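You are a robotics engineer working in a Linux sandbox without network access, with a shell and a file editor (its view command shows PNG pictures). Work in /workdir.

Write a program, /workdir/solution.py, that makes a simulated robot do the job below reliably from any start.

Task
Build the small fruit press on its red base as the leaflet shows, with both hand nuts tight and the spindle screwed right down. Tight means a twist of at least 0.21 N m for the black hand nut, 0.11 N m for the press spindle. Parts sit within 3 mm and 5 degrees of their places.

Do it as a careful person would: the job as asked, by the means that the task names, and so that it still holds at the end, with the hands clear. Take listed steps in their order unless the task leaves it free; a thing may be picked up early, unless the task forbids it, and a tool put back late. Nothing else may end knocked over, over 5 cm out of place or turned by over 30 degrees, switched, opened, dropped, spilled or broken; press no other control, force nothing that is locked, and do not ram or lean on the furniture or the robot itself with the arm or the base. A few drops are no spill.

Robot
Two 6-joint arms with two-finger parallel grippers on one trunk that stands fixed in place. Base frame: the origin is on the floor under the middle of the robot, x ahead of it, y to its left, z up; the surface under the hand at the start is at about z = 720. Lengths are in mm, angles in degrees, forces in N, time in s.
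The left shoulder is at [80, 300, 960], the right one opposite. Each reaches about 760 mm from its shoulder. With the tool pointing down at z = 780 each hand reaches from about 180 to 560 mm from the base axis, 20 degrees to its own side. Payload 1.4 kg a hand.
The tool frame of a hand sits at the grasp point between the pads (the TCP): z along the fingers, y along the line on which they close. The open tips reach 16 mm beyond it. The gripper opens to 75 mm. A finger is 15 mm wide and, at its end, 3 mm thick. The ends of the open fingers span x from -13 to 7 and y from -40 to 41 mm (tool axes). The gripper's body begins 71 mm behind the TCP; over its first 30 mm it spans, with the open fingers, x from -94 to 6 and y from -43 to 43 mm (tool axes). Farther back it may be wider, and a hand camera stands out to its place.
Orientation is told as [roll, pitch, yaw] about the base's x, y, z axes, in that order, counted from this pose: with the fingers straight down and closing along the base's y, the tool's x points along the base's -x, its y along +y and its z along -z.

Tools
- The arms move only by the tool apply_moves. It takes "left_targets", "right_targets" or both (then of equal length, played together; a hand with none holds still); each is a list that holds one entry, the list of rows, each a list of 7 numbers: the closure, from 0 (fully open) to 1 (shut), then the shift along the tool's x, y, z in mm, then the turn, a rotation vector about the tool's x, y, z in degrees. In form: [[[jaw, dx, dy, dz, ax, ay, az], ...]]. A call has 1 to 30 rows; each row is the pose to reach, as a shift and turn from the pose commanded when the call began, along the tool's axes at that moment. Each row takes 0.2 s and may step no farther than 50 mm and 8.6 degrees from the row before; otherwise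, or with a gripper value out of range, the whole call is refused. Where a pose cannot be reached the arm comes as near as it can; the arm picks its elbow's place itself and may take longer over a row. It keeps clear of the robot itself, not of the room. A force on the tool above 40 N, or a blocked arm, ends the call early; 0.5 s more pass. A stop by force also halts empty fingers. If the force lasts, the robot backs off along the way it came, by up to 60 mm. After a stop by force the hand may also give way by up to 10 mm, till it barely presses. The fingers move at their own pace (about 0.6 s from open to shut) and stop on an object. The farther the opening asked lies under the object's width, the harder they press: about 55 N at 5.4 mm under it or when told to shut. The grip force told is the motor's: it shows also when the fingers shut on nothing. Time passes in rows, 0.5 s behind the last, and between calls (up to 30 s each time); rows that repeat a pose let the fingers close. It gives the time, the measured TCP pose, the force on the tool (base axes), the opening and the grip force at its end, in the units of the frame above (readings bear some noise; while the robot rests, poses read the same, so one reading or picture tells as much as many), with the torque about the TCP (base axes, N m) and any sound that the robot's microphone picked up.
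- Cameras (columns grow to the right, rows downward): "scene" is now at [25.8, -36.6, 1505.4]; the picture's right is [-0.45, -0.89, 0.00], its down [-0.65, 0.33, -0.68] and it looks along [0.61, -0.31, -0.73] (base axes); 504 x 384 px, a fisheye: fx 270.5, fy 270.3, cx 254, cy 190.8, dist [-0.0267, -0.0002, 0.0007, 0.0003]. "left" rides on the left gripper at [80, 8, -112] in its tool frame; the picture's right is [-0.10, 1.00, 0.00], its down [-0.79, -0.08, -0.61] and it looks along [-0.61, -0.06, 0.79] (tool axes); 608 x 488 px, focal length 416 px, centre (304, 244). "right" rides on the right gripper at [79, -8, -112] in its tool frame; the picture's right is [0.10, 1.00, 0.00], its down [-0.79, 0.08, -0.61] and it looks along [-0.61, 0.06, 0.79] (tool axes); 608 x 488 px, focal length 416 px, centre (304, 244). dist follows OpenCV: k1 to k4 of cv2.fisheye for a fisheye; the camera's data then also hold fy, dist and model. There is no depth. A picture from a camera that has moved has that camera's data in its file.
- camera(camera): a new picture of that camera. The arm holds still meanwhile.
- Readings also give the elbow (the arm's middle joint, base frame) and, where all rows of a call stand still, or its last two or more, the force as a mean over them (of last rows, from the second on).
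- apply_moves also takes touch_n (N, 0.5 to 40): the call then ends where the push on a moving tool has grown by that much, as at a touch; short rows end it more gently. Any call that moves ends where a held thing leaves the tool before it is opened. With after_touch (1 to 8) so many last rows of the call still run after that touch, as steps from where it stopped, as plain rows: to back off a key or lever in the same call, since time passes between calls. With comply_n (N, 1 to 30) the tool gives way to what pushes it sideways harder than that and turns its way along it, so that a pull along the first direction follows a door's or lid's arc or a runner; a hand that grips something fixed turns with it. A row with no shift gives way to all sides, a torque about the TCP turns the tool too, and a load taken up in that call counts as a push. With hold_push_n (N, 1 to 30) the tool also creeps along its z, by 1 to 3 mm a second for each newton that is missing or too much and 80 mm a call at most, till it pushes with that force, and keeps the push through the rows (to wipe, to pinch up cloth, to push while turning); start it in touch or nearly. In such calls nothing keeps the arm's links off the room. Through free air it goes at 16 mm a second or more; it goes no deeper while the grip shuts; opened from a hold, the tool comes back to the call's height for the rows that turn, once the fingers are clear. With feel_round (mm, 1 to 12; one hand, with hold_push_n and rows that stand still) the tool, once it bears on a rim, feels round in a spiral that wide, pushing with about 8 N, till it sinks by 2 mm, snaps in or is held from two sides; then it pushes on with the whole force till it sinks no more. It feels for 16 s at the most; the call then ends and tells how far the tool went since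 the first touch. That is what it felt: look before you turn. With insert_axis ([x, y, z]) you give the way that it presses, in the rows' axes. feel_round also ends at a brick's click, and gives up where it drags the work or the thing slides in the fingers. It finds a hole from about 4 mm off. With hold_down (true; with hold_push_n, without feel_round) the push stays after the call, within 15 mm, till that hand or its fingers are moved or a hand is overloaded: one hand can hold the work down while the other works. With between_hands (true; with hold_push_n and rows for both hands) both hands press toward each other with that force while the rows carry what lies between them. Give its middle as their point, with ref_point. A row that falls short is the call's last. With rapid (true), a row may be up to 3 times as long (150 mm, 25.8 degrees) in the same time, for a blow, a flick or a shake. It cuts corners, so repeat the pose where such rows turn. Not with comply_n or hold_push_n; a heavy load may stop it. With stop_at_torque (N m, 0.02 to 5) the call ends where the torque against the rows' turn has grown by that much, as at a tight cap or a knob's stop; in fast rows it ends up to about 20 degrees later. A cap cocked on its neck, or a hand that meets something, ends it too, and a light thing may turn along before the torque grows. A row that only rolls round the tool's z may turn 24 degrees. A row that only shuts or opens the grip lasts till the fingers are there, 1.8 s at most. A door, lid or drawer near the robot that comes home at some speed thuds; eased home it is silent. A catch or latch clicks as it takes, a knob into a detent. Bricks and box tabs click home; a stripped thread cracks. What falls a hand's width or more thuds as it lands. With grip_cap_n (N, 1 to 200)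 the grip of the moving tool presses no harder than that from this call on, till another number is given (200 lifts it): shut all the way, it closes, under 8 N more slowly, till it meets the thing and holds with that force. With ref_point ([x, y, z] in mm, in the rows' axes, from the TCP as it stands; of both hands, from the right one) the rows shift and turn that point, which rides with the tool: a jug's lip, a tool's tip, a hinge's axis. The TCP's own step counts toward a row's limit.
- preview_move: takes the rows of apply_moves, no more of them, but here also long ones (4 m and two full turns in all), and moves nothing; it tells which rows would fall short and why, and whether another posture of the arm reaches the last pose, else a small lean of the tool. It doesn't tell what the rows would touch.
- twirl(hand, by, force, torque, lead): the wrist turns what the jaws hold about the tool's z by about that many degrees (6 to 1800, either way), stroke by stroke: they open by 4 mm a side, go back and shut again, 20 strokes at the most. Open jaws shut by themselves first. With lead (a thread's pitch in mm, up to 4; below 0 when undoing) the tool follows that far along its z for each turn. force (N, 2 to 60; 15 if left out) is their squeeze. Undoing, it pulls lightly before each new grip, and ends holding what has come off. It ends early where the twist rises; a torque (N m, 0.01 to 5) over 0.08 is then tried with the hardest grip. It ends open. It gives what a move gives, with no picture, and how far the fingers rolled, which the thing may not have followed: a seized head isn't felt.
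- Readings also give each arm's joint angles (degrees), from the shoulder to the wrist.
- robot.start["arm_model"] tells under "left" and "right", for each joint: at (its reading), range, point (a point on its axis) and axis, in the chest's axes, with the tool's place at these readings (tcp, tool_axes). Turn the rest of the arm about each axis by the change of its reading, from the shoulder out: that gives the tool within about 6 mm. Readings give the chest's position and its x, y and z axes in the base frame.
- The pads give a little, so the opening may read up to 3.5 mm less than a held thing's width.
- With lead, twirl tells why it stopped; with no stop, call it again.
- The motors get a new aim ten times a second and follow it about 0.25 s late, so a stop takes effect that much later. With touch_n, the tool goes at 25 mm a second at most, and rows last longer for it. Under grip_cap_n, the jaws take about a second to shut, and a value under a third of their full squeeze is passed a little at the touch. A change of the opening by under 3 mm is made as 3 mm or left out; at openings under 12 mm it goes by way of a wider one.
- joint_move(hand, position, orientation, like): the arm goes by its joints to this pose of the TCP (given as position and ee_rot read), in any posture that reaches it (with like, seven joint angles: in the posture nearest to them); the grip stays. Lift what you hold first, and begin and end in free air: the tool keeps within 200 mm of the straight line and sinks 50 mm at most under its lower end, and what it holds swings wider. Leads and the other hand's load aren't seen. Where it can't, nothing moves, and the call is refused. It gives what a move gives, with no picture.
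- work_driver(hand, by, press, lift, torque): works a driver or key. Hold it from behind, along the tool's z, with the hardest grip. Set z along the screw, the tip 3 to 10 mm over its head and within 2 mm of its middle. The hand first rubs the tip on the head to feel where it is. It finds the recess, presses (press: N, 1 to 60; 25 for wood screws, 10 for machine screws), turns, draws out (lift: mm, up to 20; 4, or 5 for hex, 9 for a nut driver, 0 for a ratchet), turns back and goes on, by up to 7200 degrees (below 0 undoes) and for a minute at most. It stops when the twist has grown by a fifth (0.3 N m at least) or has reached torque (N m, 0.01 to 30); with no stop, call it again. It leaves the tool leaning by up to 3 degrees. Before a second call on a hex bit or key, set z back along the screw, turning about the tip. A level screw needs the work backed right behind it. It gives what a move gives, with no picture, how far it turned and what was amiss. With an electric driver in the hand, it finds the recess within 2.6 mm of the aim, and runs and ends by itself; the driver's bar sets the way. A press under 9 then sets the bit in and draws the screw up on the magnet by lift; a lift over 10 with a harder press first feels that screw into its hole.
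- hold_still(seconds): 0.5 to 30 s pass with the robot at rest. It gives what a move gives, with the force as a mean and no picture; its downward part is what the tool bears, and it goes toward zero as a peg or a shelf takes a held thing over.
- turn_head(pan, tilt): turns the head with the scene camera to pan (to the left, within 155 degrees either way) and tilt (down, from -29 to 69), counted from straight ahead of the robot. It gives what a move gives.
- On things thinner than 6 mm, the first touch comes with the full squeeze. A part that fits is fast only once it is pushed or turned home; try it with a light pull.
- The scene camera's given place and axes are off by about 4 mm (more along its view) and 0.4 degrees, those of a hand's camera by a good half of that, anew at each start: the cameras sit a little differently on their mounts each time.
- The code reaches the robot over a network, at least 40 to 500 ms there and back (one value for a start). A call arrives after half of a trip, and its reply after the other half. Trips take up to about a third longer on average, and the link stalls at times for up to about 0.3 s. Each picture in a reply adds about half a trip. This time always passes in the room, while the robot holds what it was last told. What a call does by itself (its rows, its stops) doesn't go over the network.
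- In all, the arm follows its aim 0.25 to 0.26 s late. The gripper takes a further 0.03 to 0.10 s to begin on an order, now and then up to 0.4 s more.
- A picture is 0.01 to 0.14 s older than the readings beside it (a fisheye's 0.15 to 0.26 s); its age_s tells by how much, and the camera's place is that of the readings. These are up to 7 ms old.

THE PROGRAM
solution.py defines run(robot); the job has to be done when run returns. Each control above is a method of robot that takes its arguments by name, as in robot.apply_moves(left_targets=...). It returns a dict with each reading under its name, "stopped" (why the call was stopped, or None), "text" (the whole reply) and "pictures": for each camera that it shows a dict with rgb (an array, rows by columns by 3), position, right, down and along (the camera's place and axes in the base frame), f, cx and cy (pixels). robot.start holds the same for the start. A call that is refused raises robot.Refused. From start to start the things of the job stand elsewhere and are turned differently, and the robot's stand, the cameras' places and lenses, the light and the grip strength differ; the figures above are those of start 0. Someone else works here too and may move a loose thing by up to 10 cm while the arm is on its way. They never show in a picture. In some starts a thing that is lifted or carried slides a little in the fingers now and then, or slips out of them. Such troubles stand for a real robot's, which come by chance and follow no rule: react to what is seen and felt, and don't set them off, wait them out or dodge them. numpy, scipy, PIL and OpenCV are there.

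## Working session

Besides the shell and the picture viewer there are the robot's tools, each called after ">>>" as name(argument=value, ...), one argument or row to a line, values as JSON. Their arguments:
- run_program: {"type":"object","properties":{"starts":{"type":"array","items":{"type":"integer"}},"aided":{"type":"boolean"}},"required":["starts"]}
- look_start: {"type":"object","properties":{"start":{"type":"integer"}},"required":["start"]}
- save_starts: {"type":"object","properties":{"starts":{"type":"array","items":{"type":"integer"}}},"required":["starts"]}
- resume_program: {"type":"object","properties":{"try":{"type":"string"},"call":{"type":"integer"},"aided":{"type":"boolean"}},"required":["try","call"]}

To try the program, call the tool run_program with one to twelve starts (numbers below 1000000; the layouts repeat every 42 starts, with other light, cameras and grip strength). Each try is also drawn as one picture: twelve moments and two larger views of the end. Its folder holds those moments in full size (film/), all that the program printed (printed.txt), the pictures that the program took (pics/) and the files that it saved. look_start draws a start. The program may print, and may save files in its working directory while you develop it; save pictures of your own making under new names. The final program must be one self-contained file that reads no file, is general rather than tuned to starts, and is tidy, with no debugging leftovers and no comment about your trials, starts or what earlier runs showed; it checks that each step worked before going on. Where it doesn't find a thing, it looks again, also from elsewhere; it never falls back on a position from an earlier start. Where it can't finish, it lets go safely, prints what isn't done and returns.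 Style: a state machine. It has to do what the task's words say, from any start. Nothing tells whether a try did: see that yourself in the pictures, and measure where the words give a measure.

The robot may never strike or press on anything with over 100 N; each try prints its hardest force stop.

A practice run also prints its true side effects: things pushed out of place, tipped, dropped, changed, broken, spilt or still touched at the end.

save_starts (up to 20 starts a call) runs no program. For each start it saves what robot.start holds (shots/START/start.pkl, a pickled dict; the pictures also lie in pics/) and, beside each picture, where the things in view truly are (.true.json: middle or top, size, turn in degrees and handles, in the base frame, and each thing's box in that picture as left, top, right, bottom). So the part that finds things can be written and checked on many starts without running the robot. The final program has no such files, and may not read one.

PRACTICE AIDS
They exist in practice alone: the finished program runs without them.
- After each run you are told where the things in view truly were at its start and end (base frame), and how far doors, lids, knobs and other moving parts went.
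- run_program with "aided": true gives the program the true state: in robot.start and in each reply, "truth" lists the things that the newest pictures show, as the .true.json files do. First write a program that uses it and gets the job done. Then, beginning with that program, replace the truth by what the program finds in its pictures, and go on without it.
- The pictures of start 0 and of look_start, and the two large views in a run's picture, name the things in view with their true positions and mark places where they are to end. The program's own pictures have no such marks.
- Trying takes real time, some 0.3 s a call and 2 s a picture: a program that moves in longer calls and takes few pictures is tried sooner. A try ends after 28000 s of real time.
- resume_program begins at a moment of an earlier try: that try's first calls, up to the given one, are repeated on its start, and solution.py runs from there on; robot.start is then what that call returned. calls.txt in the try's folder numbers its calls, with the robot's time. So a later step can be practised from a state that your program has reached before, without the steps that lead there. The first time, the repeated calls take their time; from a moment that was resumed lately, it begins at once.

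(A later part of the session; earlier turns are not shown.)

View /workdir/dev/m2.png

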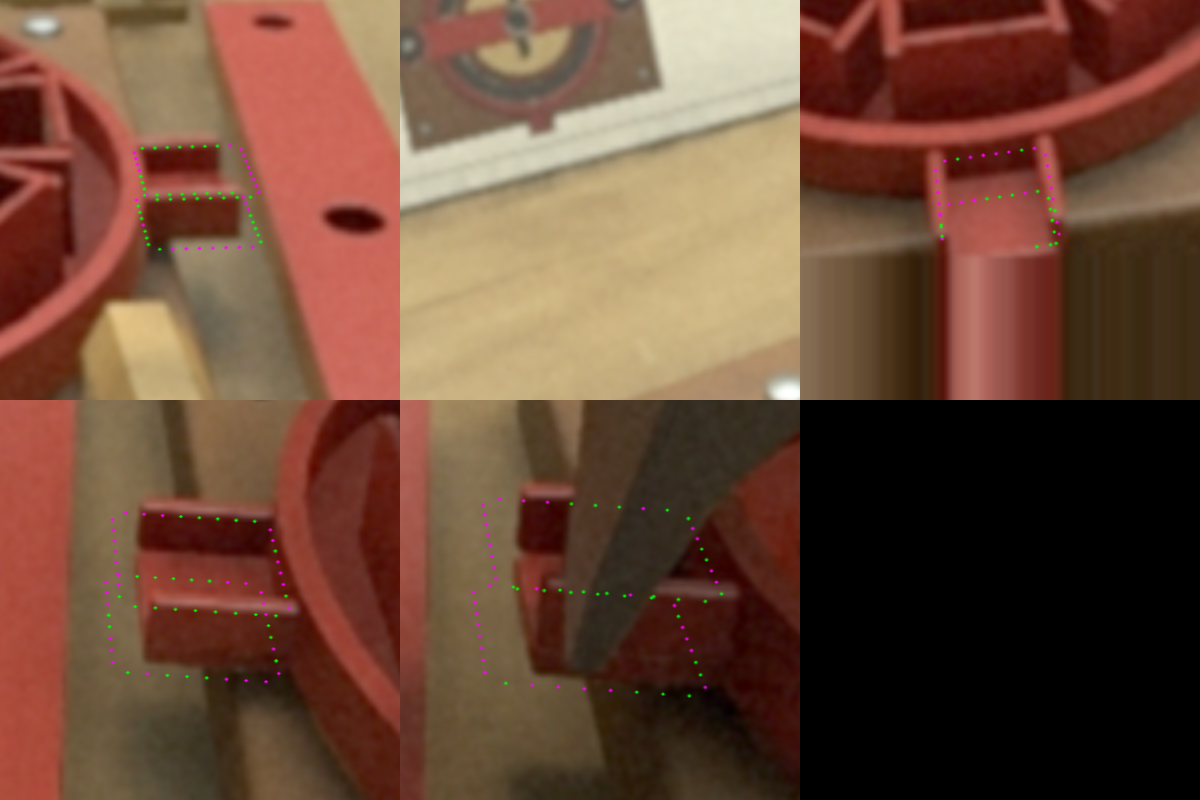

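View /workdir/dev/m.png

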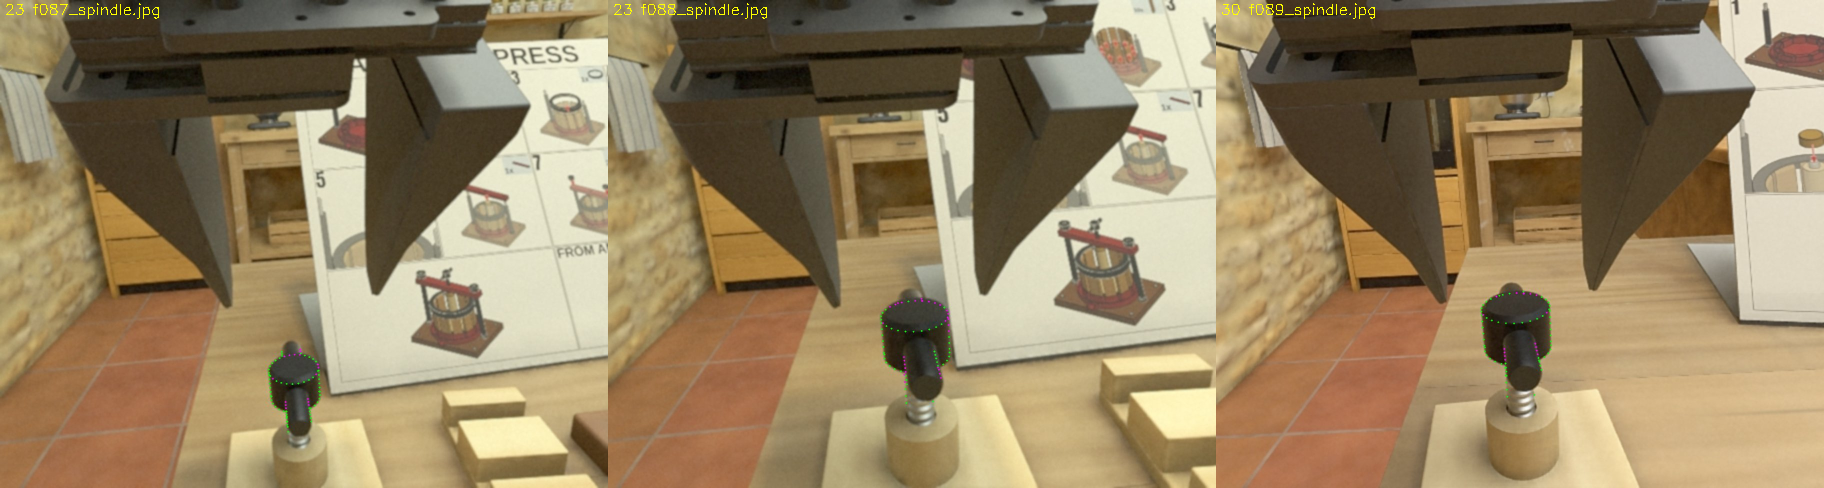

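```bash
cd /workdir && wc -l src/*.py && cat mk.sh && cat dev/j1.py dev/devlog.py
```

```text
   81 src/a_geom.py
  105 src/b_shape.py
  177 src/c_parts.py
  200 src/d_view.py
  166 src/e_chain.py
  370 src/f_arm.py
  151 src/g_plan.py
  255 src/h_hand.py
  196 src/i_screw.py
  235 src/j_survey.py
  238 src/k_job.py
 2174 total
#!/bin/bash
# mk.sh extra-files... : builds solution.py from src/*.py and dev extras
cd /workdir; cat src/*.py "$@" > solution.py; python3 -m pyflakes solution.py 2>/dev/null | head; python3 -m py_compile solution.py
KIND={'oak stave':'stave','iron hoop':'hoop','wooden plunger':'plunger','brass thrust cap':'cap','black hand nut':'nut','red crossbar':'crossbar','press spindle':'spindle'}
MID={'stave':50,'hoop':10,'plunger':69.5,'cap':7,'crossbar':9,'nut':10,'spindle':37}
def brief(T): return [(KIND.get(t['name'],t['name']),*map(int,t['centre']),int(t['yaw']),t['tilt']) for t in T]
_look=Arm.look; SHOTS=[]; LOOKS=[]
def off(room): return np.r_[(475,-58)-room.base.frame[:2,3],0]
def look(self):
    v=_look(self); r=self.robot
    LOOKS.append(dict(n=r.n,side=self.side,tool=self.tool,mount=self.calibration.mount,opening=self.opening,load=self.load and self.load.name,as_taken=self.load and self.as_taken,truth=r.last.get('truth',[]),things=[(t.name,t.frame,t.built,t is self.load) for t in self.room.things],f=_N[0]+1,joints=self.joints))
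    if len(LOOKS)%10==0: DUMP('looks.pkl',LOOKS)
    if self.load:
        c=carry(self.tool@self.in_hand,Z*MID[self.load.name])+off(self.room); T=[t for t in r.last.get('truth',[]) if KIND.get(t['name'])==self.load.name]
        if T: t=min(T,key=lambda t:np.linalg.norm(t['centre']-c)); LOG('  HELD',t['centre']-c,t['tilt'],'est',lean_of(self.tool@self.in_hand),'op',self.opening)
    return v
Arm.look=look
def SHOT(a):
    SHOTS.append(dict(tag=_ST[0],side=a.side,pic=a.robot.last['pictures'][a.side],eye=a.eye,mount=a.calibration.mount,opening=a.opening,truth=a.robot.last.get('truth',[]),things=[(t.name,t.frame,t.built) for t in a.room.things]))
_ST=[0]
def STOCK(job,missing):
    DUMP('shots.pkl',SHOTS); T=[t for s in SHOTS if s['tag']==_ST[0] for t in s['truth']]; _ST[0]+=1; E=[]
    for t in job.room.things:
        if t.name in MID and not t.built:
            D=[q['centre']-carry(t.frame,MID[t.name]*Z)-off(job.room) for q in T if KIND.get(q['name'])==t.name]; E.append((t.name[:3],*map(int,t.frame[:3,3]),int(min(np.linalg.norm(D,axis=1))) if D else -1))
    LOG('STOCK missing',missing,E)
    if missing: LOG('  TRUE',sorted(set(brief([t for t in T if KIND.get(t['name']) in missing]))))
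def run(robot):
    job=Job(Counting(robot)); job.run(job.find_base); DUMP('looks.pkl',LOOKS); print('left',len(job.steps),'troubles',len(job.troubles)); LOG('END',len(job.steps),job.troubles)
import pickle as _pk, time as _tm
np.set_printoptions(precision=2,suppress=True,linewidth=220)
_T0=_tm.time()
def LOG(*a):
    with open('log.txt','a') as f: print('%.0f'%(_tm.time()-_T0),*[round(float(x),2) if isinstance(x,(float,np.floating)) else x for x in a],file=f)
def DUMP(name,o): _pk.dump(o,open(name,'wb'))
_N=[0]
def SHOW(name,view,fit,sc=2):
    im=cv2.resize((255*(view.rgb[...,::-1]/255).clip(0,1)**0.7).astype('u1'),None,fx=sc,fy=sc,interpolation=cv2.INTER_CUBIC); P=[]
    for t in fit.traces():
        t.scan(3); pl,w=t.match(np.zeros(len(t.points)),0.7); P+=list(t.pixels)
        for p,ww in zip(t.pixels,w): cv2.circle(im,tuple(np.round(((p+0.5)*sc-0.5)*8).astype(int)),10,(0,255,0) if ww>0.3 else (255,0,255),-1,cv2.LINE_AA,3)
    if view.bend is None: im=im[::-1,::-1]
    _N[0]+=1; cv2.imwrite('f%03d_%s.jpg'%(_N[0],name),im,[cv2.IMWRITE_JPEG_QUALITY,85])
    with open('log.txt','a') as f: print('      -> f%03d'%_N[0],file=f)
import io as _io, base64 as _b64
class Counting:
    def __init__(s,r,n=0): s.r=r; s.n=n; s.start=r.start; s.Refused=r.Refused; s.truth=[]; s.t=0
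    def __getattr__(s,k):
        v=getattr(s.r,k)
        def f(**kw):
            s.n+=1; out=v(**kw); s.last=out; s.t=out.get('t',s.t)
            if out.get('truth'): s.truth=out['truth']
            for l in out['text'].split('\n'):
                if l.strip() and not l.startswith(('left_','right_','chest','head','t:','left joints allow','right joints allow')) and k!='camera' and 'truth' not in l[:8]: LOG('  TEXT',s.n,l[:200])
            return out
        return f
def SAVE(name,robot,state):
    G=globals()
    class P(_pk.Pickler):
        def persistent_id(s,o):
            if o is robot: return 'robot'
            if isinstance(o,type) and G.get(o.__name__) is o and o.__module__==Thing.__module__: return 'c:'+o.__name__
            for k,v in KINDS.items():
                if o is v.shape: return 's:'+k
    with open(name+'.pkl','wb') as f: _pk.dump(robot.n,f); P(f).dump(state)
    LOG('CHECKPOINT',name,'call',robot.n,'t',robot.t)
def LOAD(path,robot):
    G=globals()
    class U(_pk.Unpickler):
        def persistent_load(s,k): return robot if k=='robot' else G[k[2:]] if k[0]=='c' else KINDS[k[2:]].shape
    with open(path,'rb') as f: robot.n=_pk.load(f); return U(f).load()
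def TRUE(robot,word):
    LOG('  TRUTH',[(t['name'][-6:],t['centre'],t['foot_top_z'],t['yaw'],t['tilt']) for t in robot.truth if word in t['name']])
```

```bash
cd /workdir && cat src/a_geom.py src/b_shape.py src/c_parts.py
```

```text
import itertools

import cv2
import numpy as np
from scipy.optimize import linear_sum_assignment
from scipy.spatial import ConvexHull
from scipy.spatial.transform import Rotation

# ---------------------------------------------------------------- rigid motions (mm, degrees)

X, Y, Z = np.eye(3)
DOWNWARD = np.diag([-1.0, 1.0, -1.0])


def unit(v):
    return v / np.maximum(np.linalg.norm(v, axis=-1, keepdims=True), 1e-12)


def rot(vector):
    return cv2.Rodrigues(np.radians(np.asarray(vector, float)))[0]


def rotvec(matrix):
    return Rotation.from_matrix(matrix[:3, :3]).as_rotvec(degrees=True)


def pose(position=(0, 0, 0), rotation=None):
    frame = np.eye(4)
    frame[:3, 3] = position
    if rotation is not None:
        frame[:3, :3] = rotation
    return frame


def upright(x, y, z, yaw=0.0):
    return pose((x, y, z), rot(Z * yaw))


def twist(vector):
    """The motion given by a shift and a rotation vector."""
    return pose(vector[:3], rot(vector[3:6]))


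def untwist(frame):
    return np.r_[frame[:3, 3], rotvec(frame)]


def inv(frame):
    return pose(-frame[:3, :3].T @ frame[:3, 3], frame[:3, :3].T)


def carry(frame, points):
    return np.asarray(points, float) @ frame[:3, :3].T + frame[:3, 3]


def shifted(frame, vector):
    return pose(frame[:3, 3] + vector, frame[:3, :3])


def turned(frame, vector, point):
    """The frame after a turn about a point of the frame it is given in."""
    return pose(point, rot(vector)) @ pose(-np.asarray(point, float)) @ frame


def yaw_of(frame):
    return np.degrees(np.arctan2(frame[1, 0], frame[0, 0]))


def lean_of(frame):
    return np.degrees(np.arccos(np.clip(frame[2, 2], -1, 1)))


def wrap(angle, period=360.0):
    return (angle + period / 2) % period - period / 2


def compass(angles):
    angles = np.radians(angles)
    return np.stack([np.cos(angles), np.sin(angles), np.zeros_like(angles)], -1)


# ---------------------------------------------------------------- shapes

ANY = np.zeros(3)
LIGHTER = unit(np.ones(3))
DARKER = -LIGHTER
REDDER = unit(np.array([0.5, -1.0, -0.3]))


class Shape:
    """Edge samples to be found in pictures, and convex solids that hide things and may be hit.

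    Each sample has a tangent, a direction towards its own face, and the tint by which that face
    differs from what lies across the edge. A sample with a radius lies on a rod's outline.
    """

    def __init__(self):
        self.points, self.tangents, self.sides, self.tints = (np.zeros((0, 3)) for _ in range(4))
        self.radii = np.zeros(0)
        self.solids = []

    def add(self, points, tangents, sides, tint, radius=0.0):
        for name, value in zip(("points", "tangents", "sides", "tints"), (points, tangents, sides, tint)):
            setattr(self, name, np.vstack([getattr(self, name), np.broadcast_to(value, points.shape)]))
        self.radii = np.r_[self.radii, np.full(len(points), radius)]

    def line(self, a, b, side, tint, count, radius=0.0):
        a, b = np.asarray(a, float), np.asarray(b, float)
        share = (np.arange(count)[:, None] + 0.75) / (count + 0.5)
        self.add(a + share * (b - a), unit(b - a), side, tint, radius)

    def rectangle(self, frame, half_x, half_y, tint, counts, inside=True):
        """The four edges of a rectangle; counts are the samples along x and along y."""
        for sign in (1, -1):
            way = -sign if inside else sign
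            ends = carry(frame, [(-half_x, sign * half_y, 0), (half_x, sign * half_y, 0)])
            self.line(*ends, way * frame[:3, 1], tint, counts[0])
            ends = carry(frame, [(sign * half_x, -half_y, 0), (sign * half_x, half_y, 0)])
            self.line(*ends, way * frame[:3, 0], tint, counts[1])

    def circle(self, centre, radius, tint, count, inside=True):
        out = compass((np.arange(count) + 0.5) * 360 / count)
        self.add(np.asarray(centre, float) + radius * out, np.cross(Z, out), -out if inside else out, tint)

    def outline(self, a, b, radius, tint, count):
        for sign in (1, -1):
            self.line(a, b, ANY, tint, count, sign * radius)

    def hull(self, corners):
        corners = np.asarray(corners, float)
        planes = np.unique(np.round(ConvexHull(corners).equations, 4), axis=0)
        middle = corners.mean(0)
        self.solids.append((planes, middle, np.linalg.norm(corners - middle, axis=1).max()))

    def box(self, frame, half_x, half_y, low, high):
        self.hull(carry(frame, list(itertools.product((-half_x, half_x), (-half_y, half_y), (low, high)))))

    def drum(self, x, y, radius, low, high):
        ring = radius * compass(np.arange(0, 360, 22.5)) + (x, y, 0)
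        self.hull(np.vstack([ring + low * Z, ring + high * Z]))

    def tube(self, inner, outer, low, high):
        for angle in range(0, 360, 15):
            ends = compass(np.array([angle, angle + 15.0]))
            self.hull([r * e + z * Z for r in (inner * 1.009, outer) for e in ends for z in (low, high)])

    def hides(self, points, eye, margin=-0.25):
        """Which points this shape hides from the eye (both in the shape's frame)."""
        hidden = np.zeros(len(points), bool)
        rays = eye - points
        ways = unit(rays)
        for planes, middle, radius in self.solids:
            near = np.linalg.norm(np.cross(ways, middle - eye), axis=1) < radius + max(margin, 0)
            near = np.flatnonzero(near & ~hidden)
            if len(near):
                height = points[near] @ planes[:, :3].T + planes[:, 3] - margin
                rate = rays[near] @ planes[:, :3].T
                cut = -height / np.where(np.abs(rate) < 1e-9, 1e-9, rate)
                enter = np.where(rate <= -1e-9, cut, 0).max(1)
                leave = np.where(rate > -1e-9, cut, 1).min(1)
                hidden[near[np.maximum(enter, 0) < np.minimum(leave, 1)]] = True
        return hidden

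    def distance(self, points, beyond=40.0):
        """A lower bound of each point's distance from the shape, negative inside it."""
        least = np.full(len(points), beyond)
        for planes, middle, radius in self.solids:
            near = np.flatnonzero(((points - middle) ** 2).sum(1) < (radius + beyond) ** 2)
            if len(near):
                least[near] = np.minimum(least[near], (points[near] @ planes[:, :3].T + planes[:, 3]).max(1))
        return least

    def seen_from(self, eye):
        """The samples and their sides, with the rods' outlines as they lie for this eye."""
        points, sides = self.points.copy(), self.sides.copy()
        rods = self.radii != 0
        axis, radius = self.tangents[rods], self.radii[rods, None]
        toward = eye - points[rods]
        toward -= axis * (toward * axis).sum(1, keepdims=True)
        share = np.minimum(np.abs(radius) / np.linalg.norm(toward, axis=1, keepdims=True), 0.99)
        out = np.sign(radius) * np.cross(axis, unit(toward)) * np.sqrt(1 - share ** 2) + unit(toward) * share
        points[rods] += np.abs(radius) * out
        sides[rods] = -out
        return points, sides


# ---------------------------------------------------------------- the kit (each frame at the part's foot)

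TABLE = 720.0
FLOOR = 26.0
POCKET_RADIUS = 64.0
POST = 105.0
SHOULDER = 175.0
STEM_TOP = 129.3
BAR_HEIGHT = 18.0
HANDLE = 63.0
SLOT_STEP = 43.0
SLOTS = [pose((SLOT_STEP * slot, 0, 8)) for slot in range(-2, 3)]


def make_base():
    shape = Shape()
    for angle in range(0, 360, 36):
        frame = upright(0, 0, 0, angle)
        out, along = frame[:3, 0], frame[:3, 1]
        for radius, way in ((54.3, 1), (56.5, -1), (71.55, 1), (73.6, -1)):
            shape.line(*carry(frame, [(radius, -15, 49.2), (radius, 15, 49.2)]), way * out, LIGHTER, 7)
        shape.line(*carry(frame, [(54.65, -15, 25.05), (54.65, 15, 25.05)]), Z, DARKER, 5)
        for sign, (width, way) in itertools.product((1, -1), ((15.7, 1), (18.35, -1))):
            ends = carry(frame, [(59, sign * width, 47), (70, sign * width, 47)])
            shape.line(*ends, sign * way * along, LIGHTER, 3)
        for sign in (1, -1):
            shape.box(frame @ pose((POCKET_RADIUS, sign * 17.0, 0)), 9, 1.33, 20, 47)
            shape.box(frame @ pose((POCKET_RADIUS + sign * 8.6, 0, 0)), 1.05, 15.6, 20, 49.2)
    shape.circle((0, 0, 37.15), 89, ANY, 72)
    shape.circle((0, 0, 37.15), 84.7, LIGHTER, 72, inside=False)
    shape.tube(84.7, 89, 18, 37.15)
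    shape.rectangle(pose((0, 0, 18.15)), 94.55, 124.05, ANY, (16, 20))
    shape.box(np.eye(4), 94.55, 124.05, 0, 18.15)
    for y in (POST, -POST):
        shape.outline((0, y, 28), (0, y, 172), 8.67, DARKER, 22)
        shape.circle((0, y, 174.05), 8.67, DARKER, 12)
        shape.outline((0, y, 178), (0, y, 198), 4.95, ANY, 5)
        shape.circle((0, y, 200.45), 4.95, ANY, 8)
        shape.drum(0, y, 8.67, 18, 174.05)
        shape.drum(0, y, 4.95, 174.05, 200.45)
    return shape


def make_stave():
    shape = Shape()
    for a, b in itertools.product((1, -1), repeat=2):
        shape.line((a * 5.9, b * 15.45, 0), (a * 5.9, b * 15.45, 94.6), ANY, ANY, 20)
        shape.line((a * 5.9, b * 15.45, 94.6), (a * 3.1, b * 15.45, 100), ANY, ANY, 4)
    for a in (1, -1):
        for x, z in ((5.9, 94.6), (3.1, 100), (5.9, 0)):
            shape.line((a * x, -15.45, z), (a * x, 15.45, z), ANY, ANY, 7)
        for x, z in ((3.1, 100), (5.9, 0)):
            shape.line((-x, a * 15.45, z), (x, a * 15.45, z), ANY, ANY, 4)
    shape.hull([(a * x, b * 15.45, z) for a in (1, -1) for b in (1, -1) for x, z in ((5.9, 0), (5.9, 94.6), (3.1, 100))])
    return shape


def make_rack():
    shape = Shape()
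    ends = [-105] + [SLOT_STEP * slot + side * 6.5 for slot in range(-2, 3) for side in (-1, 1)] + [105]
    for low, high in zip(ends[::2], ends[1::2]):
        block = pose(((low + high) / 2, 0, 26))
        shape.rectangle(block, (high - low) / 2, 21, LIGHTER, (4, 6))
        shape.box(block, (high - low) / 2, 21, -18, 0)
    shape.box(np.eye(4), 105, 22, 0, 8)
    return shape


def make_full_rack():
    shape, stave = make_rack(), make_stave()
    for slot in SLOTS:
        shape.add(carry(slot, stave.points), stave.tangents, stave.sides, ANY)
        shape.box(slot, 5.9, 15.45, 0, 97)
    return shape


def make_hoop():
    shape = Shape()
    shape.circle((0, 0, 20), 76.5, DARKER, 60)
    shape.circle((0, 0, 0), 76.5, ANY, 60)
    shape.circle((0, 0, 20), 60.8, ANY, 60, inside=False)
    shape.circle((0, 0, 0), 74, ANY, 60, inside=False)
    shape.tube(60.8, 76.5, 15, 20)
    shape.tube(73.8, 76.5, 0, 20)
    return shape


def make_plunger():
    shape = Shape()
    for radius, z, count in ((52, 2.5, 40), (52, 15.6, 40), (50, 17.7, 40), (13.9, 17.7, 16), (13.9, STEM_TOP, 20),
                             (6.2, STEM_TOP, 12), (4.8, 139, 12)):
        shape.circle((0, 0, z), radius, ANY, count)
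    shape.outline((0, 0, 18), (0, 0, STEM_TOP), 13.9, ANY, 24)
    shape.outline((0, 0, STEM_TOP), (0, 0, 137.5), 6.2, ANY, 3)
    shape.drum(0, 0, 52, 0, 15.6)
    shape.drum(0, 0, 13.9, 15.6, STEM_TOP)
    shape.drum(0, 0, 6.2, STEM_TOP, 137.5)
    return shape


def make_cap():
    shape = Shape()
    shape.circle((0, 0, 0), 15, ANY, 32)
    shape.circle((0, 0, 14), 14.1, ANY, 32)
    shape.outline((0, 0, 0), (0, 0, 13), 15, ANY, 5)
    shape.drum(0, 0, 15, 0, 13.2)
    return shape


def make_bar():
    shape = Shape()
    shape.rectangle(pose((0, 0, BAR_HEIGHT)), 122, 16.85, ANY, (40, 8))
    shape.rectangle(pose(0.8 * Z), 122, 16.85, ANY, (40, 8))
    for x, radius in ((POST, 5.45), (-POST, 5.45), (0, 6.45)):
        shape.circle((x, 0, BAR_HEIGHT), radius, DARKER, 16)
    shape.box(np.eye(4), 122, 17, 0, BAR_HEIGHT)
    return shape


def make_nut():
    shape = Shape()
    shape.circle((0, 0, 6), 16, ANY, 32)
    shape.circle((0, 0, 20), 15.9, ANY, 32)
    shape.circle((0, 0, 20), 5.1, ANY, 16)
    shape.outline((0, 0, 6), (0, 0, 20), 16, DARKER, 5)
    shape.drum(0, 0, 16, 6, 20)
    shape.drum(0, 0, 11, 0, 6)
    return shape


def make_spindle():
    shape = Shape()
    shape.circle((0, 0, 54), 13.8, ANY, 28)
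    shape.circle((0, 0, 72), 13.8, ANY, 28)
    shape.outline((0, 0, 54), (0, 0, 72), 13.8, DARKER, 6)
    shape.outline((0, 0, 2), (0, 0, 54), 5.9, ANY, 14)
    for sign in (1, -1):
        shape.outline((sign * 14, 0, HANDLE), (sign * 34.5, 0, HANDLE), 5.9, DARKER, 8)
    shape.drum(0, 0, 13.8, 54, 72)
    shape.drum(0, 0, 5.9, 0, 54)
    shape.hull([(x, 5.9 * y, HANDLE + 5.9 * z) for y, z, _ in compass(np.arange(0, 360, 30)) for x in (-36, 36)])
    return shape


def make_holder():
    shape = Shape()
    shape.drum(0, 0, 16, 0, 25)
    return shape


def make_fingers(opening):
    """The fingers' outline, as the hand's own camera sees it, in the tool's frame."""
    shape = Shape()
    for sign in (1, -1):
        tip, knee, root, back_tip, back_root = (
            (x, sign * (opening / 2 + y), z) for x, y, z in
            ((6.3, 2.4, 15), (6.3, 7.45, -12.67), (6.3, 22.26, -48), (-9.5, 0.5, 15), (-47, 1.75, -33)))
        shape.line(tip, knee, -sign * Y, DARKER, 10)
        shape.line(knee, root, -sign * Y, DARKER, 14)
        shape.line(back_tip, back_root, sign * Y, DARKER, 14)
    return shape


def finger_sections(opening):
    """For each finger, the corners of its cross-sections from the tip back."""
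    sections = ((15.5, -8.5, 2.4), (-12.7, -31, 7.5), (-48, -64, 22.3), (-64, -74, 23))
    return np.array([[[(x, sign * (opening / 2 + y), z) for x, y in ((6.3, 0), (6.3, thick), (back, thick), (back, 0))]
                      for z, back, thick in sections] for sign in (1, -1)])


def make_gripper(opening):
    shape = Shape()
    for finger in finger_sections(opening):
        shape.hull(finger[:2].reshape(-1, 3))
        shape.hull(finger[1:].reshape(-1, 3))
    shape.box(pose((-42, 0, 0)), 52, 45, -100, -60)
    return shape
```

```bash
cd /workdir && cat src/d_view.py src/e_chain.py
```

```text
# ---------------------------------------------------------------- finding shapes in pictures

EDGE_STRENGTH = 0.035
BINS = 16


class View:
    """One picture with its lens."""

    def __init__(self, picture):
        self.rgb = cv2.GaussianBlur(np.asarray(picture["rgb"], np.float32), (0, 0), 0.6)
        self.height, self.width = self.rgb.shape[:2]
        self.focal = np.array([picture["f"], picture.get("fy", picture["f"])])
        self.centre = np.array([picture["cx"], picture["cy"]]) - 0.5
        self.bend = picture["dist"] if picture.get("model") == "fisheye" else None
        axes = np.array([picture[key] for key in ("right", "down", "along")], float).T
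        self.told = pose(picture["position"], Rotation.from_matrix(axes).as_matrix())
        self.floor = 0.2 * float(self.rgb.mean())
        self.maps = {}

    def project(self, points):
        flat = points[..., :2] / np.maximum(points[..., 2:], 1.0)
        if self.bend is not None:
            r = np.maximum(np.linalg.norm(flat, axis=-1, keepdims=True), 1e-9)
            angle = np.arctan(r)
            flat = flat / r * angle * (1 + sum(k * angle ** (2 * i + 2) for i, k in enumerate(self.bend)))
        return flat * self.focal + self.centre

    def within(self, pixels, border=3):
        return ((pixels > border) & (pixels < (self.width - 1 - border, self.height - 1 - border))).all(-1)

    def colours(self, pixels):
        pixels = np.asarray(pixels, np.float32)
        grid = pixels.reshape(len(pixels), -1, 2)
        found = cv2.remap(self.rgb, grid, None, cv2.INTER_LINEAR, borderMode=cv2.BORDER_REPLICATE)
        return found.reshape(pixels.shape[:-1] + (3,))

    def edges(self, c, s, tint=ANY):
        """How much each pixel looks like an edge of this tint whose normal is (c, s)."""
        if "slopes" not in self.maps:
            level = cv2.GaussianBlur(self.rgb.mean(2), (0, 0), 2)[..., None] + self.floor
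            self.maps["slopes"] = [cv2.Sobel(self.rgb, cv2.CV_32F, 1 - i, i) / 8 / level for i in (0, 1)]
        gx, gy = self.maps["slopes"]
        across, along = gx * c + gy * s, gy * c - gx * s
        if tint.any():
            across, along = across @ tint.astype(np.float32), np.abs(along @ tint.astype(np.float32))
        else:
            across, along = np.linalg.norm(across, axis=2), np.linalg.norm(along, axis=2)
        clean = np.maximum(across - 1.5 * along, 0)
        return clean / (clean + 2 * EDGE_STRENGTH)

    def edge_map(self, tint, sector):
        key = (tuple(tint), sector if tint.any() else sector % (BINS // 2))
        if key not in self.maps:
            normal = compass(sector * 360.0 / BINS)[:2].astype(np.float32)
            self.maps[key] = cv2.GaussianBlur(self.edges(*normal, tint), (0, 0), 1.0)
        return self.maps[key]


class Trace:
    """The visible edge samples of a shape in a view.

    The shape's frame and those of the screens, (shape, frame, margin), are in the camera's frame.
    """

    def __init__(self, view, shape, frame, screens=(), border=3):
        self.view = view
        eye = inv(frame)[:3, 3]
        points, sides = shape.seen_from(eye)
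        placed = carry(frame, points)
        pixels = view.project(placed)
        along = view.project(carry(frame, points + 0.5 * shape.tangents)) - pixels
        scale = 0.5 * view.focal[0] / np.linalg.norm(placed, axis=1)
        keep = (placed[:, 2] > 20) & view.within(pixels, border) & (np.linalg.norm(along, axis=1) > 0.2 * scale)
        keep[keep] = ~shape.hides(points[keep], eye)
        for screen, where, margin in screens:
            back = inv(where)
            keep[keep] = ~screen.hides(carry(back, placed[keep]), back[:3, 3], margin)
        normals = unit(along)[:, ::-1] * (1, -1)
        own = view.project(carry(frame, points + 0.5 * sides)) - pixels
        normals *= np.where((own * normals).sum(1) < 0, -1, 1)[:, None]
        self.index = np.flatnonzero(keep)
        self.points, self.pixels, self.normals = points[keep], pixels[keep], normals[keep]
        self.tints = shape.tints[keep]

    def offsets(self, frame):
        """How far each sample moves along its normal when the shape goes to this frame."""
        return ((self.view.project(carry(frame, self.points)) - self.pixels) * self.normals).sum(1)

    def scan(self, reach):
        """Finds the edges that cross each sample's normal."""
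        steps = np.arange(-np.ceil(reach) - 1.0, np.ceil(reach) + 1.01, 0.5)
        if not len(self.points):
            self.places = self.strengths = np.zeros((0, 1))
            return
        line = self.pixels[:, None] + steps[:, None] * self.normals[:, None]
        beside = (self.normals[:, ::-1] * (1, -1))[:, None]
        profile = sum(self.view.colours(line + k * beside) for k in (-1.5, -0.5, 0.5, 1.5)) / 4
        slope = profile[:, 2:] - profile[:, :-2]
        slope[:, 1:-1] = (slope[:, :-2] + 2 * slope[:, 1:-1] + slope[:, 2:]) / 4
        signed = self.tints.any(1)[:, None]
        slope = np.where(signed, (slope * self.tints[:, None]).sum(2), np.linalg.norm(slope, axis=2))
        before, here, after = slope[:, :-2], slope[:, 1:-1], slope[:, 2:]
        peak = (here > before) & (here >= after) & (here > 0)
        self.places = steps[2:-2] + 0.25 * (before - after) / np.minimum(before - 2 * here + after, -1e-6) * peak
        self.strengths = peak * here / (profile[:, 2:-2].mean(2) + self.view.floor)

    def match(self, offsets, spread):
        """The likeliest edge for each sample, and the weight it deserves."""
        merit = self.strengths / (self.strengths + 4 * EDGE_STRENGTH)
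        best = (merit * np.exp(-0.5 * ((self.places - offsets[:, None]) / spread) ** 2)).argmax(1)
        rows = np.arange(len(best))
        places, strengths = self.places[rows, best], self.strengths[rows, best]
        weights = np.clip(strengths / EDGE_STRENGTH - 0.4, 0, 1)
        return places, weights * np.maximum(1 - ((places - offsets) / (2.5 * spread)) ** 2, 0) ** 2

    def votes(self, reach):
        """The mean edge response for every shift of the samples by up to reach pixels."""
        total = np.zeros((2 * reach + 1, 2 * reach + 1), np.float32)
        sectors = np.round(np.arctan2(self.normals[:, 1], self.normals[:, 0]) * BINS / (2 * np.pi)).astype(int)
        for (u, v), tint, sector in zip(np.round(self.pixels).astype(int), self.tints, sectors % BINS):
            left, top = max(u - reach, 0), max(v - reach, 0)
            part = self.view.edge_map(tint, sector)[top:max(v + reach + 1, 0), left:max(u + reach + 1, 0)]
            left, top = left - u + reach, top - v + reach
            total[top:top + part.shape[0], left:left + part.shape[1]] += part
        return total / max(len(self.pixels), 1)


class Fit:
    """Adjusts parameters, under a Gaussian prior about zero, till shapes lie on a view's edges.

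    scene(parameters) gives the shapes' frames in the camera's frame; the shapes hide each other.
    """

    def __init__(self, view, shapes, scene, sigma, screens=(), start=None):
        self.view, self.shapes, self.scene, self.screens = view, shapes, scene, list(screens)
        self.sigma = np.asarray(sigma, float)
        self.x = np.zeros(len(self.sigma)) if start is None else np.array(start, float)
        self.covariance = np.diag(self.sigma ** 2)
        self.found = self.expected = np.zeros(len(shapes))

    def traces(self, border=3):
        frames = self.scene(self.x)
        bodies = [(shape, frame, -0.25) for shape, frame in zip(self.shapes, frames)]
        return [Trace(self.view, shape, frame, bodies[:i] + bodies[i + 1:] + self.screens, border)
                for i, (shape, frame, _) in enumerate(bodies)]

    def slopes(self, measure):
        here = measure(self.x)
        return here, np.array([(measure(self.x + 0.01 * e) - here) / 0.01 for e in np.eye(len(self.x))]).T

    def step(self, slopes, misses, weights):
        normal = slopes.T @ (slopes * weights[:, None]) + np.diag(self.sigma ** -2)
        self.covariance = np.linalg.inv(normal)
        self.x = self.x + self.covariance @ (slopes.T @ (weights * misses) - self.x / self.sigma ** 2)

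    def search(self, reach, starts=None, which=0):
        """Slides one shape over the picture from each start and moves it to the best place."""
        best = (-1.0, self.x, None, None)
        for start in [self.x] if starts is None else starts:
            self.x = np.array(start, float)
            trace = self.traces()[which]
            if len(trace.points) >= 8:
                votes = trace.votes(reach)
                v, u = np.unravel_index(votes.argmax(), votes.shape)
                if votes[v, u] > best[0]:
                    best = (float(votes[v, u]), self.x, trace, np.array([u, v]) - reach)
        score, self.x, trace, shift = best
        if trace is not None:
            goal = (trace.pixels + shift).ravel()
            for _ in range(3):
                here, slopes = self.slopes(
                    lambda x: self.view.project(carry(self.scene(x)[which], trace.points)).ravel())
                self.step(slopes, goal - here, np.full(len(goal), 10.0 / len(goal)))
        return score

    def refine(self, spreads=(3.0, 1.5, 0.8, 0.6)):
        for spread in spreads:
            traces = self.traces()
            for trace in traces:
                trace.scan(2.5 * spread + 1)

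            def measure(x):
                return np.concatenate([t.offsets(frame) for t, frame in zip(traces, self.scene(x))])

            for _ in range(4):
                pairs = [t.match(t.offsets(frame), spread) for t, frame in zip(traces, self.scene(self.x))]
                places, weights = (np.concatenate(column) for column in zip(*pairs))
                here, slopes = self.slopes(measure)
                self.step(slopes, places - here, weights / (2 * spread) ** 2)
        self.found = np.array([(weights > 0.3).sum() for _, weights in pairs])
        self.expected = np.array([len(weights) for _, weights in pairs])
        return self

    @property
    def share(self):
        """For each shape, the part of its visible samples that lie on edges."""
        return self.found / np.maximum(self.expected, 1)


# ---------------------------------------------------------------- arm kinematics and calibration

LEVER = np.array([1, 1, 1, 200, 200, 200.0])


class Chain:
    """An arm's kinematics as its motors tell them. Works on stacks of joint vectors."""

    def __init__(self, start, side):
        model = start["arm_model"][side]
        chest = pose(start["chest position"], Rotation.from_matrix(np.transpose(start["chest axes"])).as_matrix())
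        real = np.linalg.norm(model["axis"], axis=1) > 0.5
        self.rest = np.array(model["at"])[real]
        self.low, self.high = (np.array(model["range"])[real] + (1, -1)).T
        self.points = carry(chest, np.array(model["point"])[real])
        self.axes = unit(np.array(model["axis"])[real] @ chest[:3, :3].T)
        self.tool = chest @ pose(model["tcp"], Rotation.from_matrix(np.transpose(model["tool_axes"])).as_matrix())

    def links(self, joints):
        """The tool's frames, and the joints' axes and points."""
        angles = np.radians(np.atleast_2d(joints) - self.rest)[..., None, None]
        frame = np.tile(np.eye(4), (len(angles), 1, 1))
        axes, points = [], []
        for i, (axis, point) in enumerate(zip(self.axes, self.points)):
            axes.append(frame[:, :3, :3] @ axis)
            points.append(frame[:, :3, :3] @ point + frame[:, :3, 3])
            spin = np.zeros((4, 4))
            spin[:3, :3] = np.cross(np.eye(3), axis)
            spin[:3, 3] = np.cross(point, axis)
            frame = frame @ (np.eye(4) + np.sin(angles[:, i]) * spin + (1 - np.cos(angles[:, i])) * (spin @ spin))
        return frame @ self.tool, np.stack(axes, 1), np.stack(points, 1)

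    def forward(self, joints):
        frames = self.links(joints)[0]
        return frames if np.ndim(joints) > 1 else frames[0]

    def solve(self, frames, seed):
        """The joints nearest to the seed for each frame, and by how much they miss it."""
        goals = np.reshape(frames, (-1, 4, 4))
        joints = np.array(np.broadcast_to(seed, (len(goals), 6)), float)
        miss = np.full(len(goals), np.inf)
        for _ in range(30):
            busy = np.flatnonzero(miss > 0.01)
            if not len(busy):
                break
            tool, axes, points = self.links(joints[busy])
            turn = Rotation.from_matrix(goals[busy, :3, :3] @ tool[:, :3, :3].transpose(0, 2, 1)).as_rotvec()
            error = np.hstack([goals[busy, :3, 3] - tool[:, :3, 3], turn]) * LEVER
            miss[busy] = np.linalg.norm(error, axis=1)
            rates = np.concatenate([np.cross(axes, tool[:, None, :3, 3] - points), axes], 2) * LEVER
            step = np.linalg.solve(rates @ rates.transpose(0, 2, 1) + 25 * np.eye(6), rates @ error[..., None])
            step = np.degrees(step[..., 0])
            step /= np.maximum(np.abs(step).max(1, keepdims=True) / 25, 1)
            joints[busy] = np.clip(joints[busy] + step, self.low, self.high)
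        return (joints, miss) if np.ndim(frames) > 2 else (joints[0], miss[0])

    def slack(self, joints):
        """How many degrees the tightest joint has left; a stretched elbow counts as tight."""
        return (np.minimum(joints - self.low, self.high - joints) - (3, 3, 20, 3, 3, 3)).min(-1)

    def weight(self, joints):
        """The rough torque of the arm's own weight on each joint."""
        tool, axes, points = self.links(joints)
        hand = tool[:, :3, 3] + tool[:, :3, :3] @ (-40, 0, -100)
        masses = [(1.4, (points[:, 1] + points[:, 2]) / 2), (1.0, (points[:, 2] + points[:, 3]) / 2),
                  (0.45, points[:, 4]), (0.4, points[:, 5]), (0.75, hand)]
        torque = np.zeros((len(tool), 6))
        for link, (mass, place) in enumerate(masses, 2):
            levers = np.cross(place[:, None] - points[:, :link], -Z)
            torque[:, :link] += 0.00981 * mass * (axes[:, :link] * levers).sum(2)
        return torque


class Calibration:
    """Where the hand and its camera truly are, learnt from pictures of the press's base.

    Parameters: joint offsets, joint scale errors, sag under weight, the arm's footing, the hand's seat.
    """

    SIGMA = np.r_[1.5, 1.5, 1.5, 3, 3, 3, [0.3] * 6, 0.01, 0.08, 0.2, 0.3, 0.2, 0.01, 8, 8, 5, 0.8, 0.8, 0.5,
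                  1, 1, 1, 0.2, 0.2, 0.2]
    SCATTER = np.array([0.4, 0.4, 0.4, 0.07, 0.07, 0.07])

    def __init__(self, chain, mount):
        self.chain, self.mount = chain, mount
        self.x = np.zeros(len(self.SIGMA))
        self.covariance = np.diag(self.SIGMA ** 2)
        self.sightings = []

    def bends(self, joints, x):
        sag = self.chain.weight(joints) - (0, 8.5, 5.6, 0.5, 0, 0)
        return x[:6] + x[6:12] * np.radians(joints - self.chain.rest) + x[12:18] * sag

    def footing(self, x):
        return pose(self.chain.points[0]) @ twist(x[18:24]) @ pose(-self.chain.points[0])

    def true(self, joints, x=None):
        """The tool's true frames for joints as they are read."""
        x = self.x if x is None else x
        frames = self.footing(x) @ self.chain.forward(joints + self.bends(np.atleast_2d(joints), x)) @ twist(x[24:])
        return frames if np.ndim(joints) > 1 else frames[0]

    def joints(self, frames, seed):
        """The joints to be read when the tool truly is at these frames, and the misses."""
        goals = inv(self.footing(self.x)) @ np.reshape(frames, (-1, 4, 4)) @ inv(twist(self.x[24:]))
        bent, miss = self.chain.solve(goals, seed)
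        joints = bent - self.bends(bent - self.bends(bent, self.x), self.x)
        return (joints, miss) if np.ndim(frames) > 2 else (joints[0], miss[0])

    def misses(self, joints, cameras, x):
        off = np.linalg.inv(cameras) @ self.true(joints, x) @ self.mount
        return np.hstack([off[:, :3, 3], Rotation.from_matrix(off[:, :3, :3]).as_rotvec(degrees=True)])

    def doubt(self, joints):
        """For each joint vector, the standard deviations of the camera's pose, as a twist in its own frame."""
        joints = np.atleast_2d(joints)
        cameras = self.true(joints) @ self.mount
        slopes = np.stack([self.misses(joints, cameras, x) for x in self.x + 0.01 * np.eye(len(self.x))], 2) / 0.01
        return np.sqrt((slopes @ self.covariance * slopes).sum(2) + self.SCATTER ** 2)

    def learn(self, joints, camera, covariance):
        """Adds a measured camera pose and fits the parameters anew."""
        weight = np.linalg.cholesky(np.linalg.inv(covariance + np.diag(self.SCATTER ** 2))).T
        self.sightings.append((joints, camera, weight))
        joints, cameras, weights = (np.array(column) for column in zip(*self.sightings))

        def weighed(x):
            return (weights @ self.misses(joints, cameras, x)[..., None])[..., 0]

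        for turn in range(3):
            here = weighed(self.x)
            trust = np.repeat(1 / np.sqrt(1 + (turn > 0) * (here ** 2).sum(1) / 16), 6)
            slopes = np.array([weighed(x) - here for x in self.x + 0.01 * np.eye(len(self.x))]) / 0.01
            slopes = slopes.reshape(len(self.x), -1) * trust
            self.covariance = np.linalg.inv(slopes @ slopes.T + np.diag(self.SIGMA ** -2))
            self.x = self.x - self.covariance @ (slopes @ (trust * here.ravel()) + self.x / self.SIGMA ** 2)


class Friction:
    """How far each joint's command must lead the joint: a droop, and a drag in the way it moves."""

    def __init__(self):
        self.state = np.c_[np.zeros(6), (0.28, 0.3, 0.15, 0.2, 0.3, 0.2)]
        self.covariance = np.tile(np.diag([0.3, 0.1]) ** 2, (6, 1, 1))

    def bounded(self, lead):
        droop, drag = self.state.T
        return np.clip(lead, droop - drag, droop + drag)

    def lead(self, lead, step):
        """The lead that a step of the joints calls for, given the lead before it."""
        droop, drag = self.state.T
        return lead + (droop + drag * np.sign(step) - lead) * np.minimum(np.abs(step) / 0.12, 1)

    def learn(self, lead, step):
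        """Takes in the lead seen after a move through free air that ended with this step."""
        self.covariance += np.diag([0.07, 0.015]) ** 2
        for joint in np.flatnonzero(np.abs(step) > 0.15):
            slope = np.array([1, np.sign(step[joint])])
            spread = self.covariance[joint] @ slope
            gain = spread / (slope @ spread + 0.13 ** 2)
            self.state[joint] += gain * np.clip(lead[joint] - slope @ self.state[joint], -1.2, 1.2)
            self.covariance[joint] -= np.outer(gain, spread)
        self.state[:, 1] = np.clip(self.state[:, 1], 0.05, 0.8)
```

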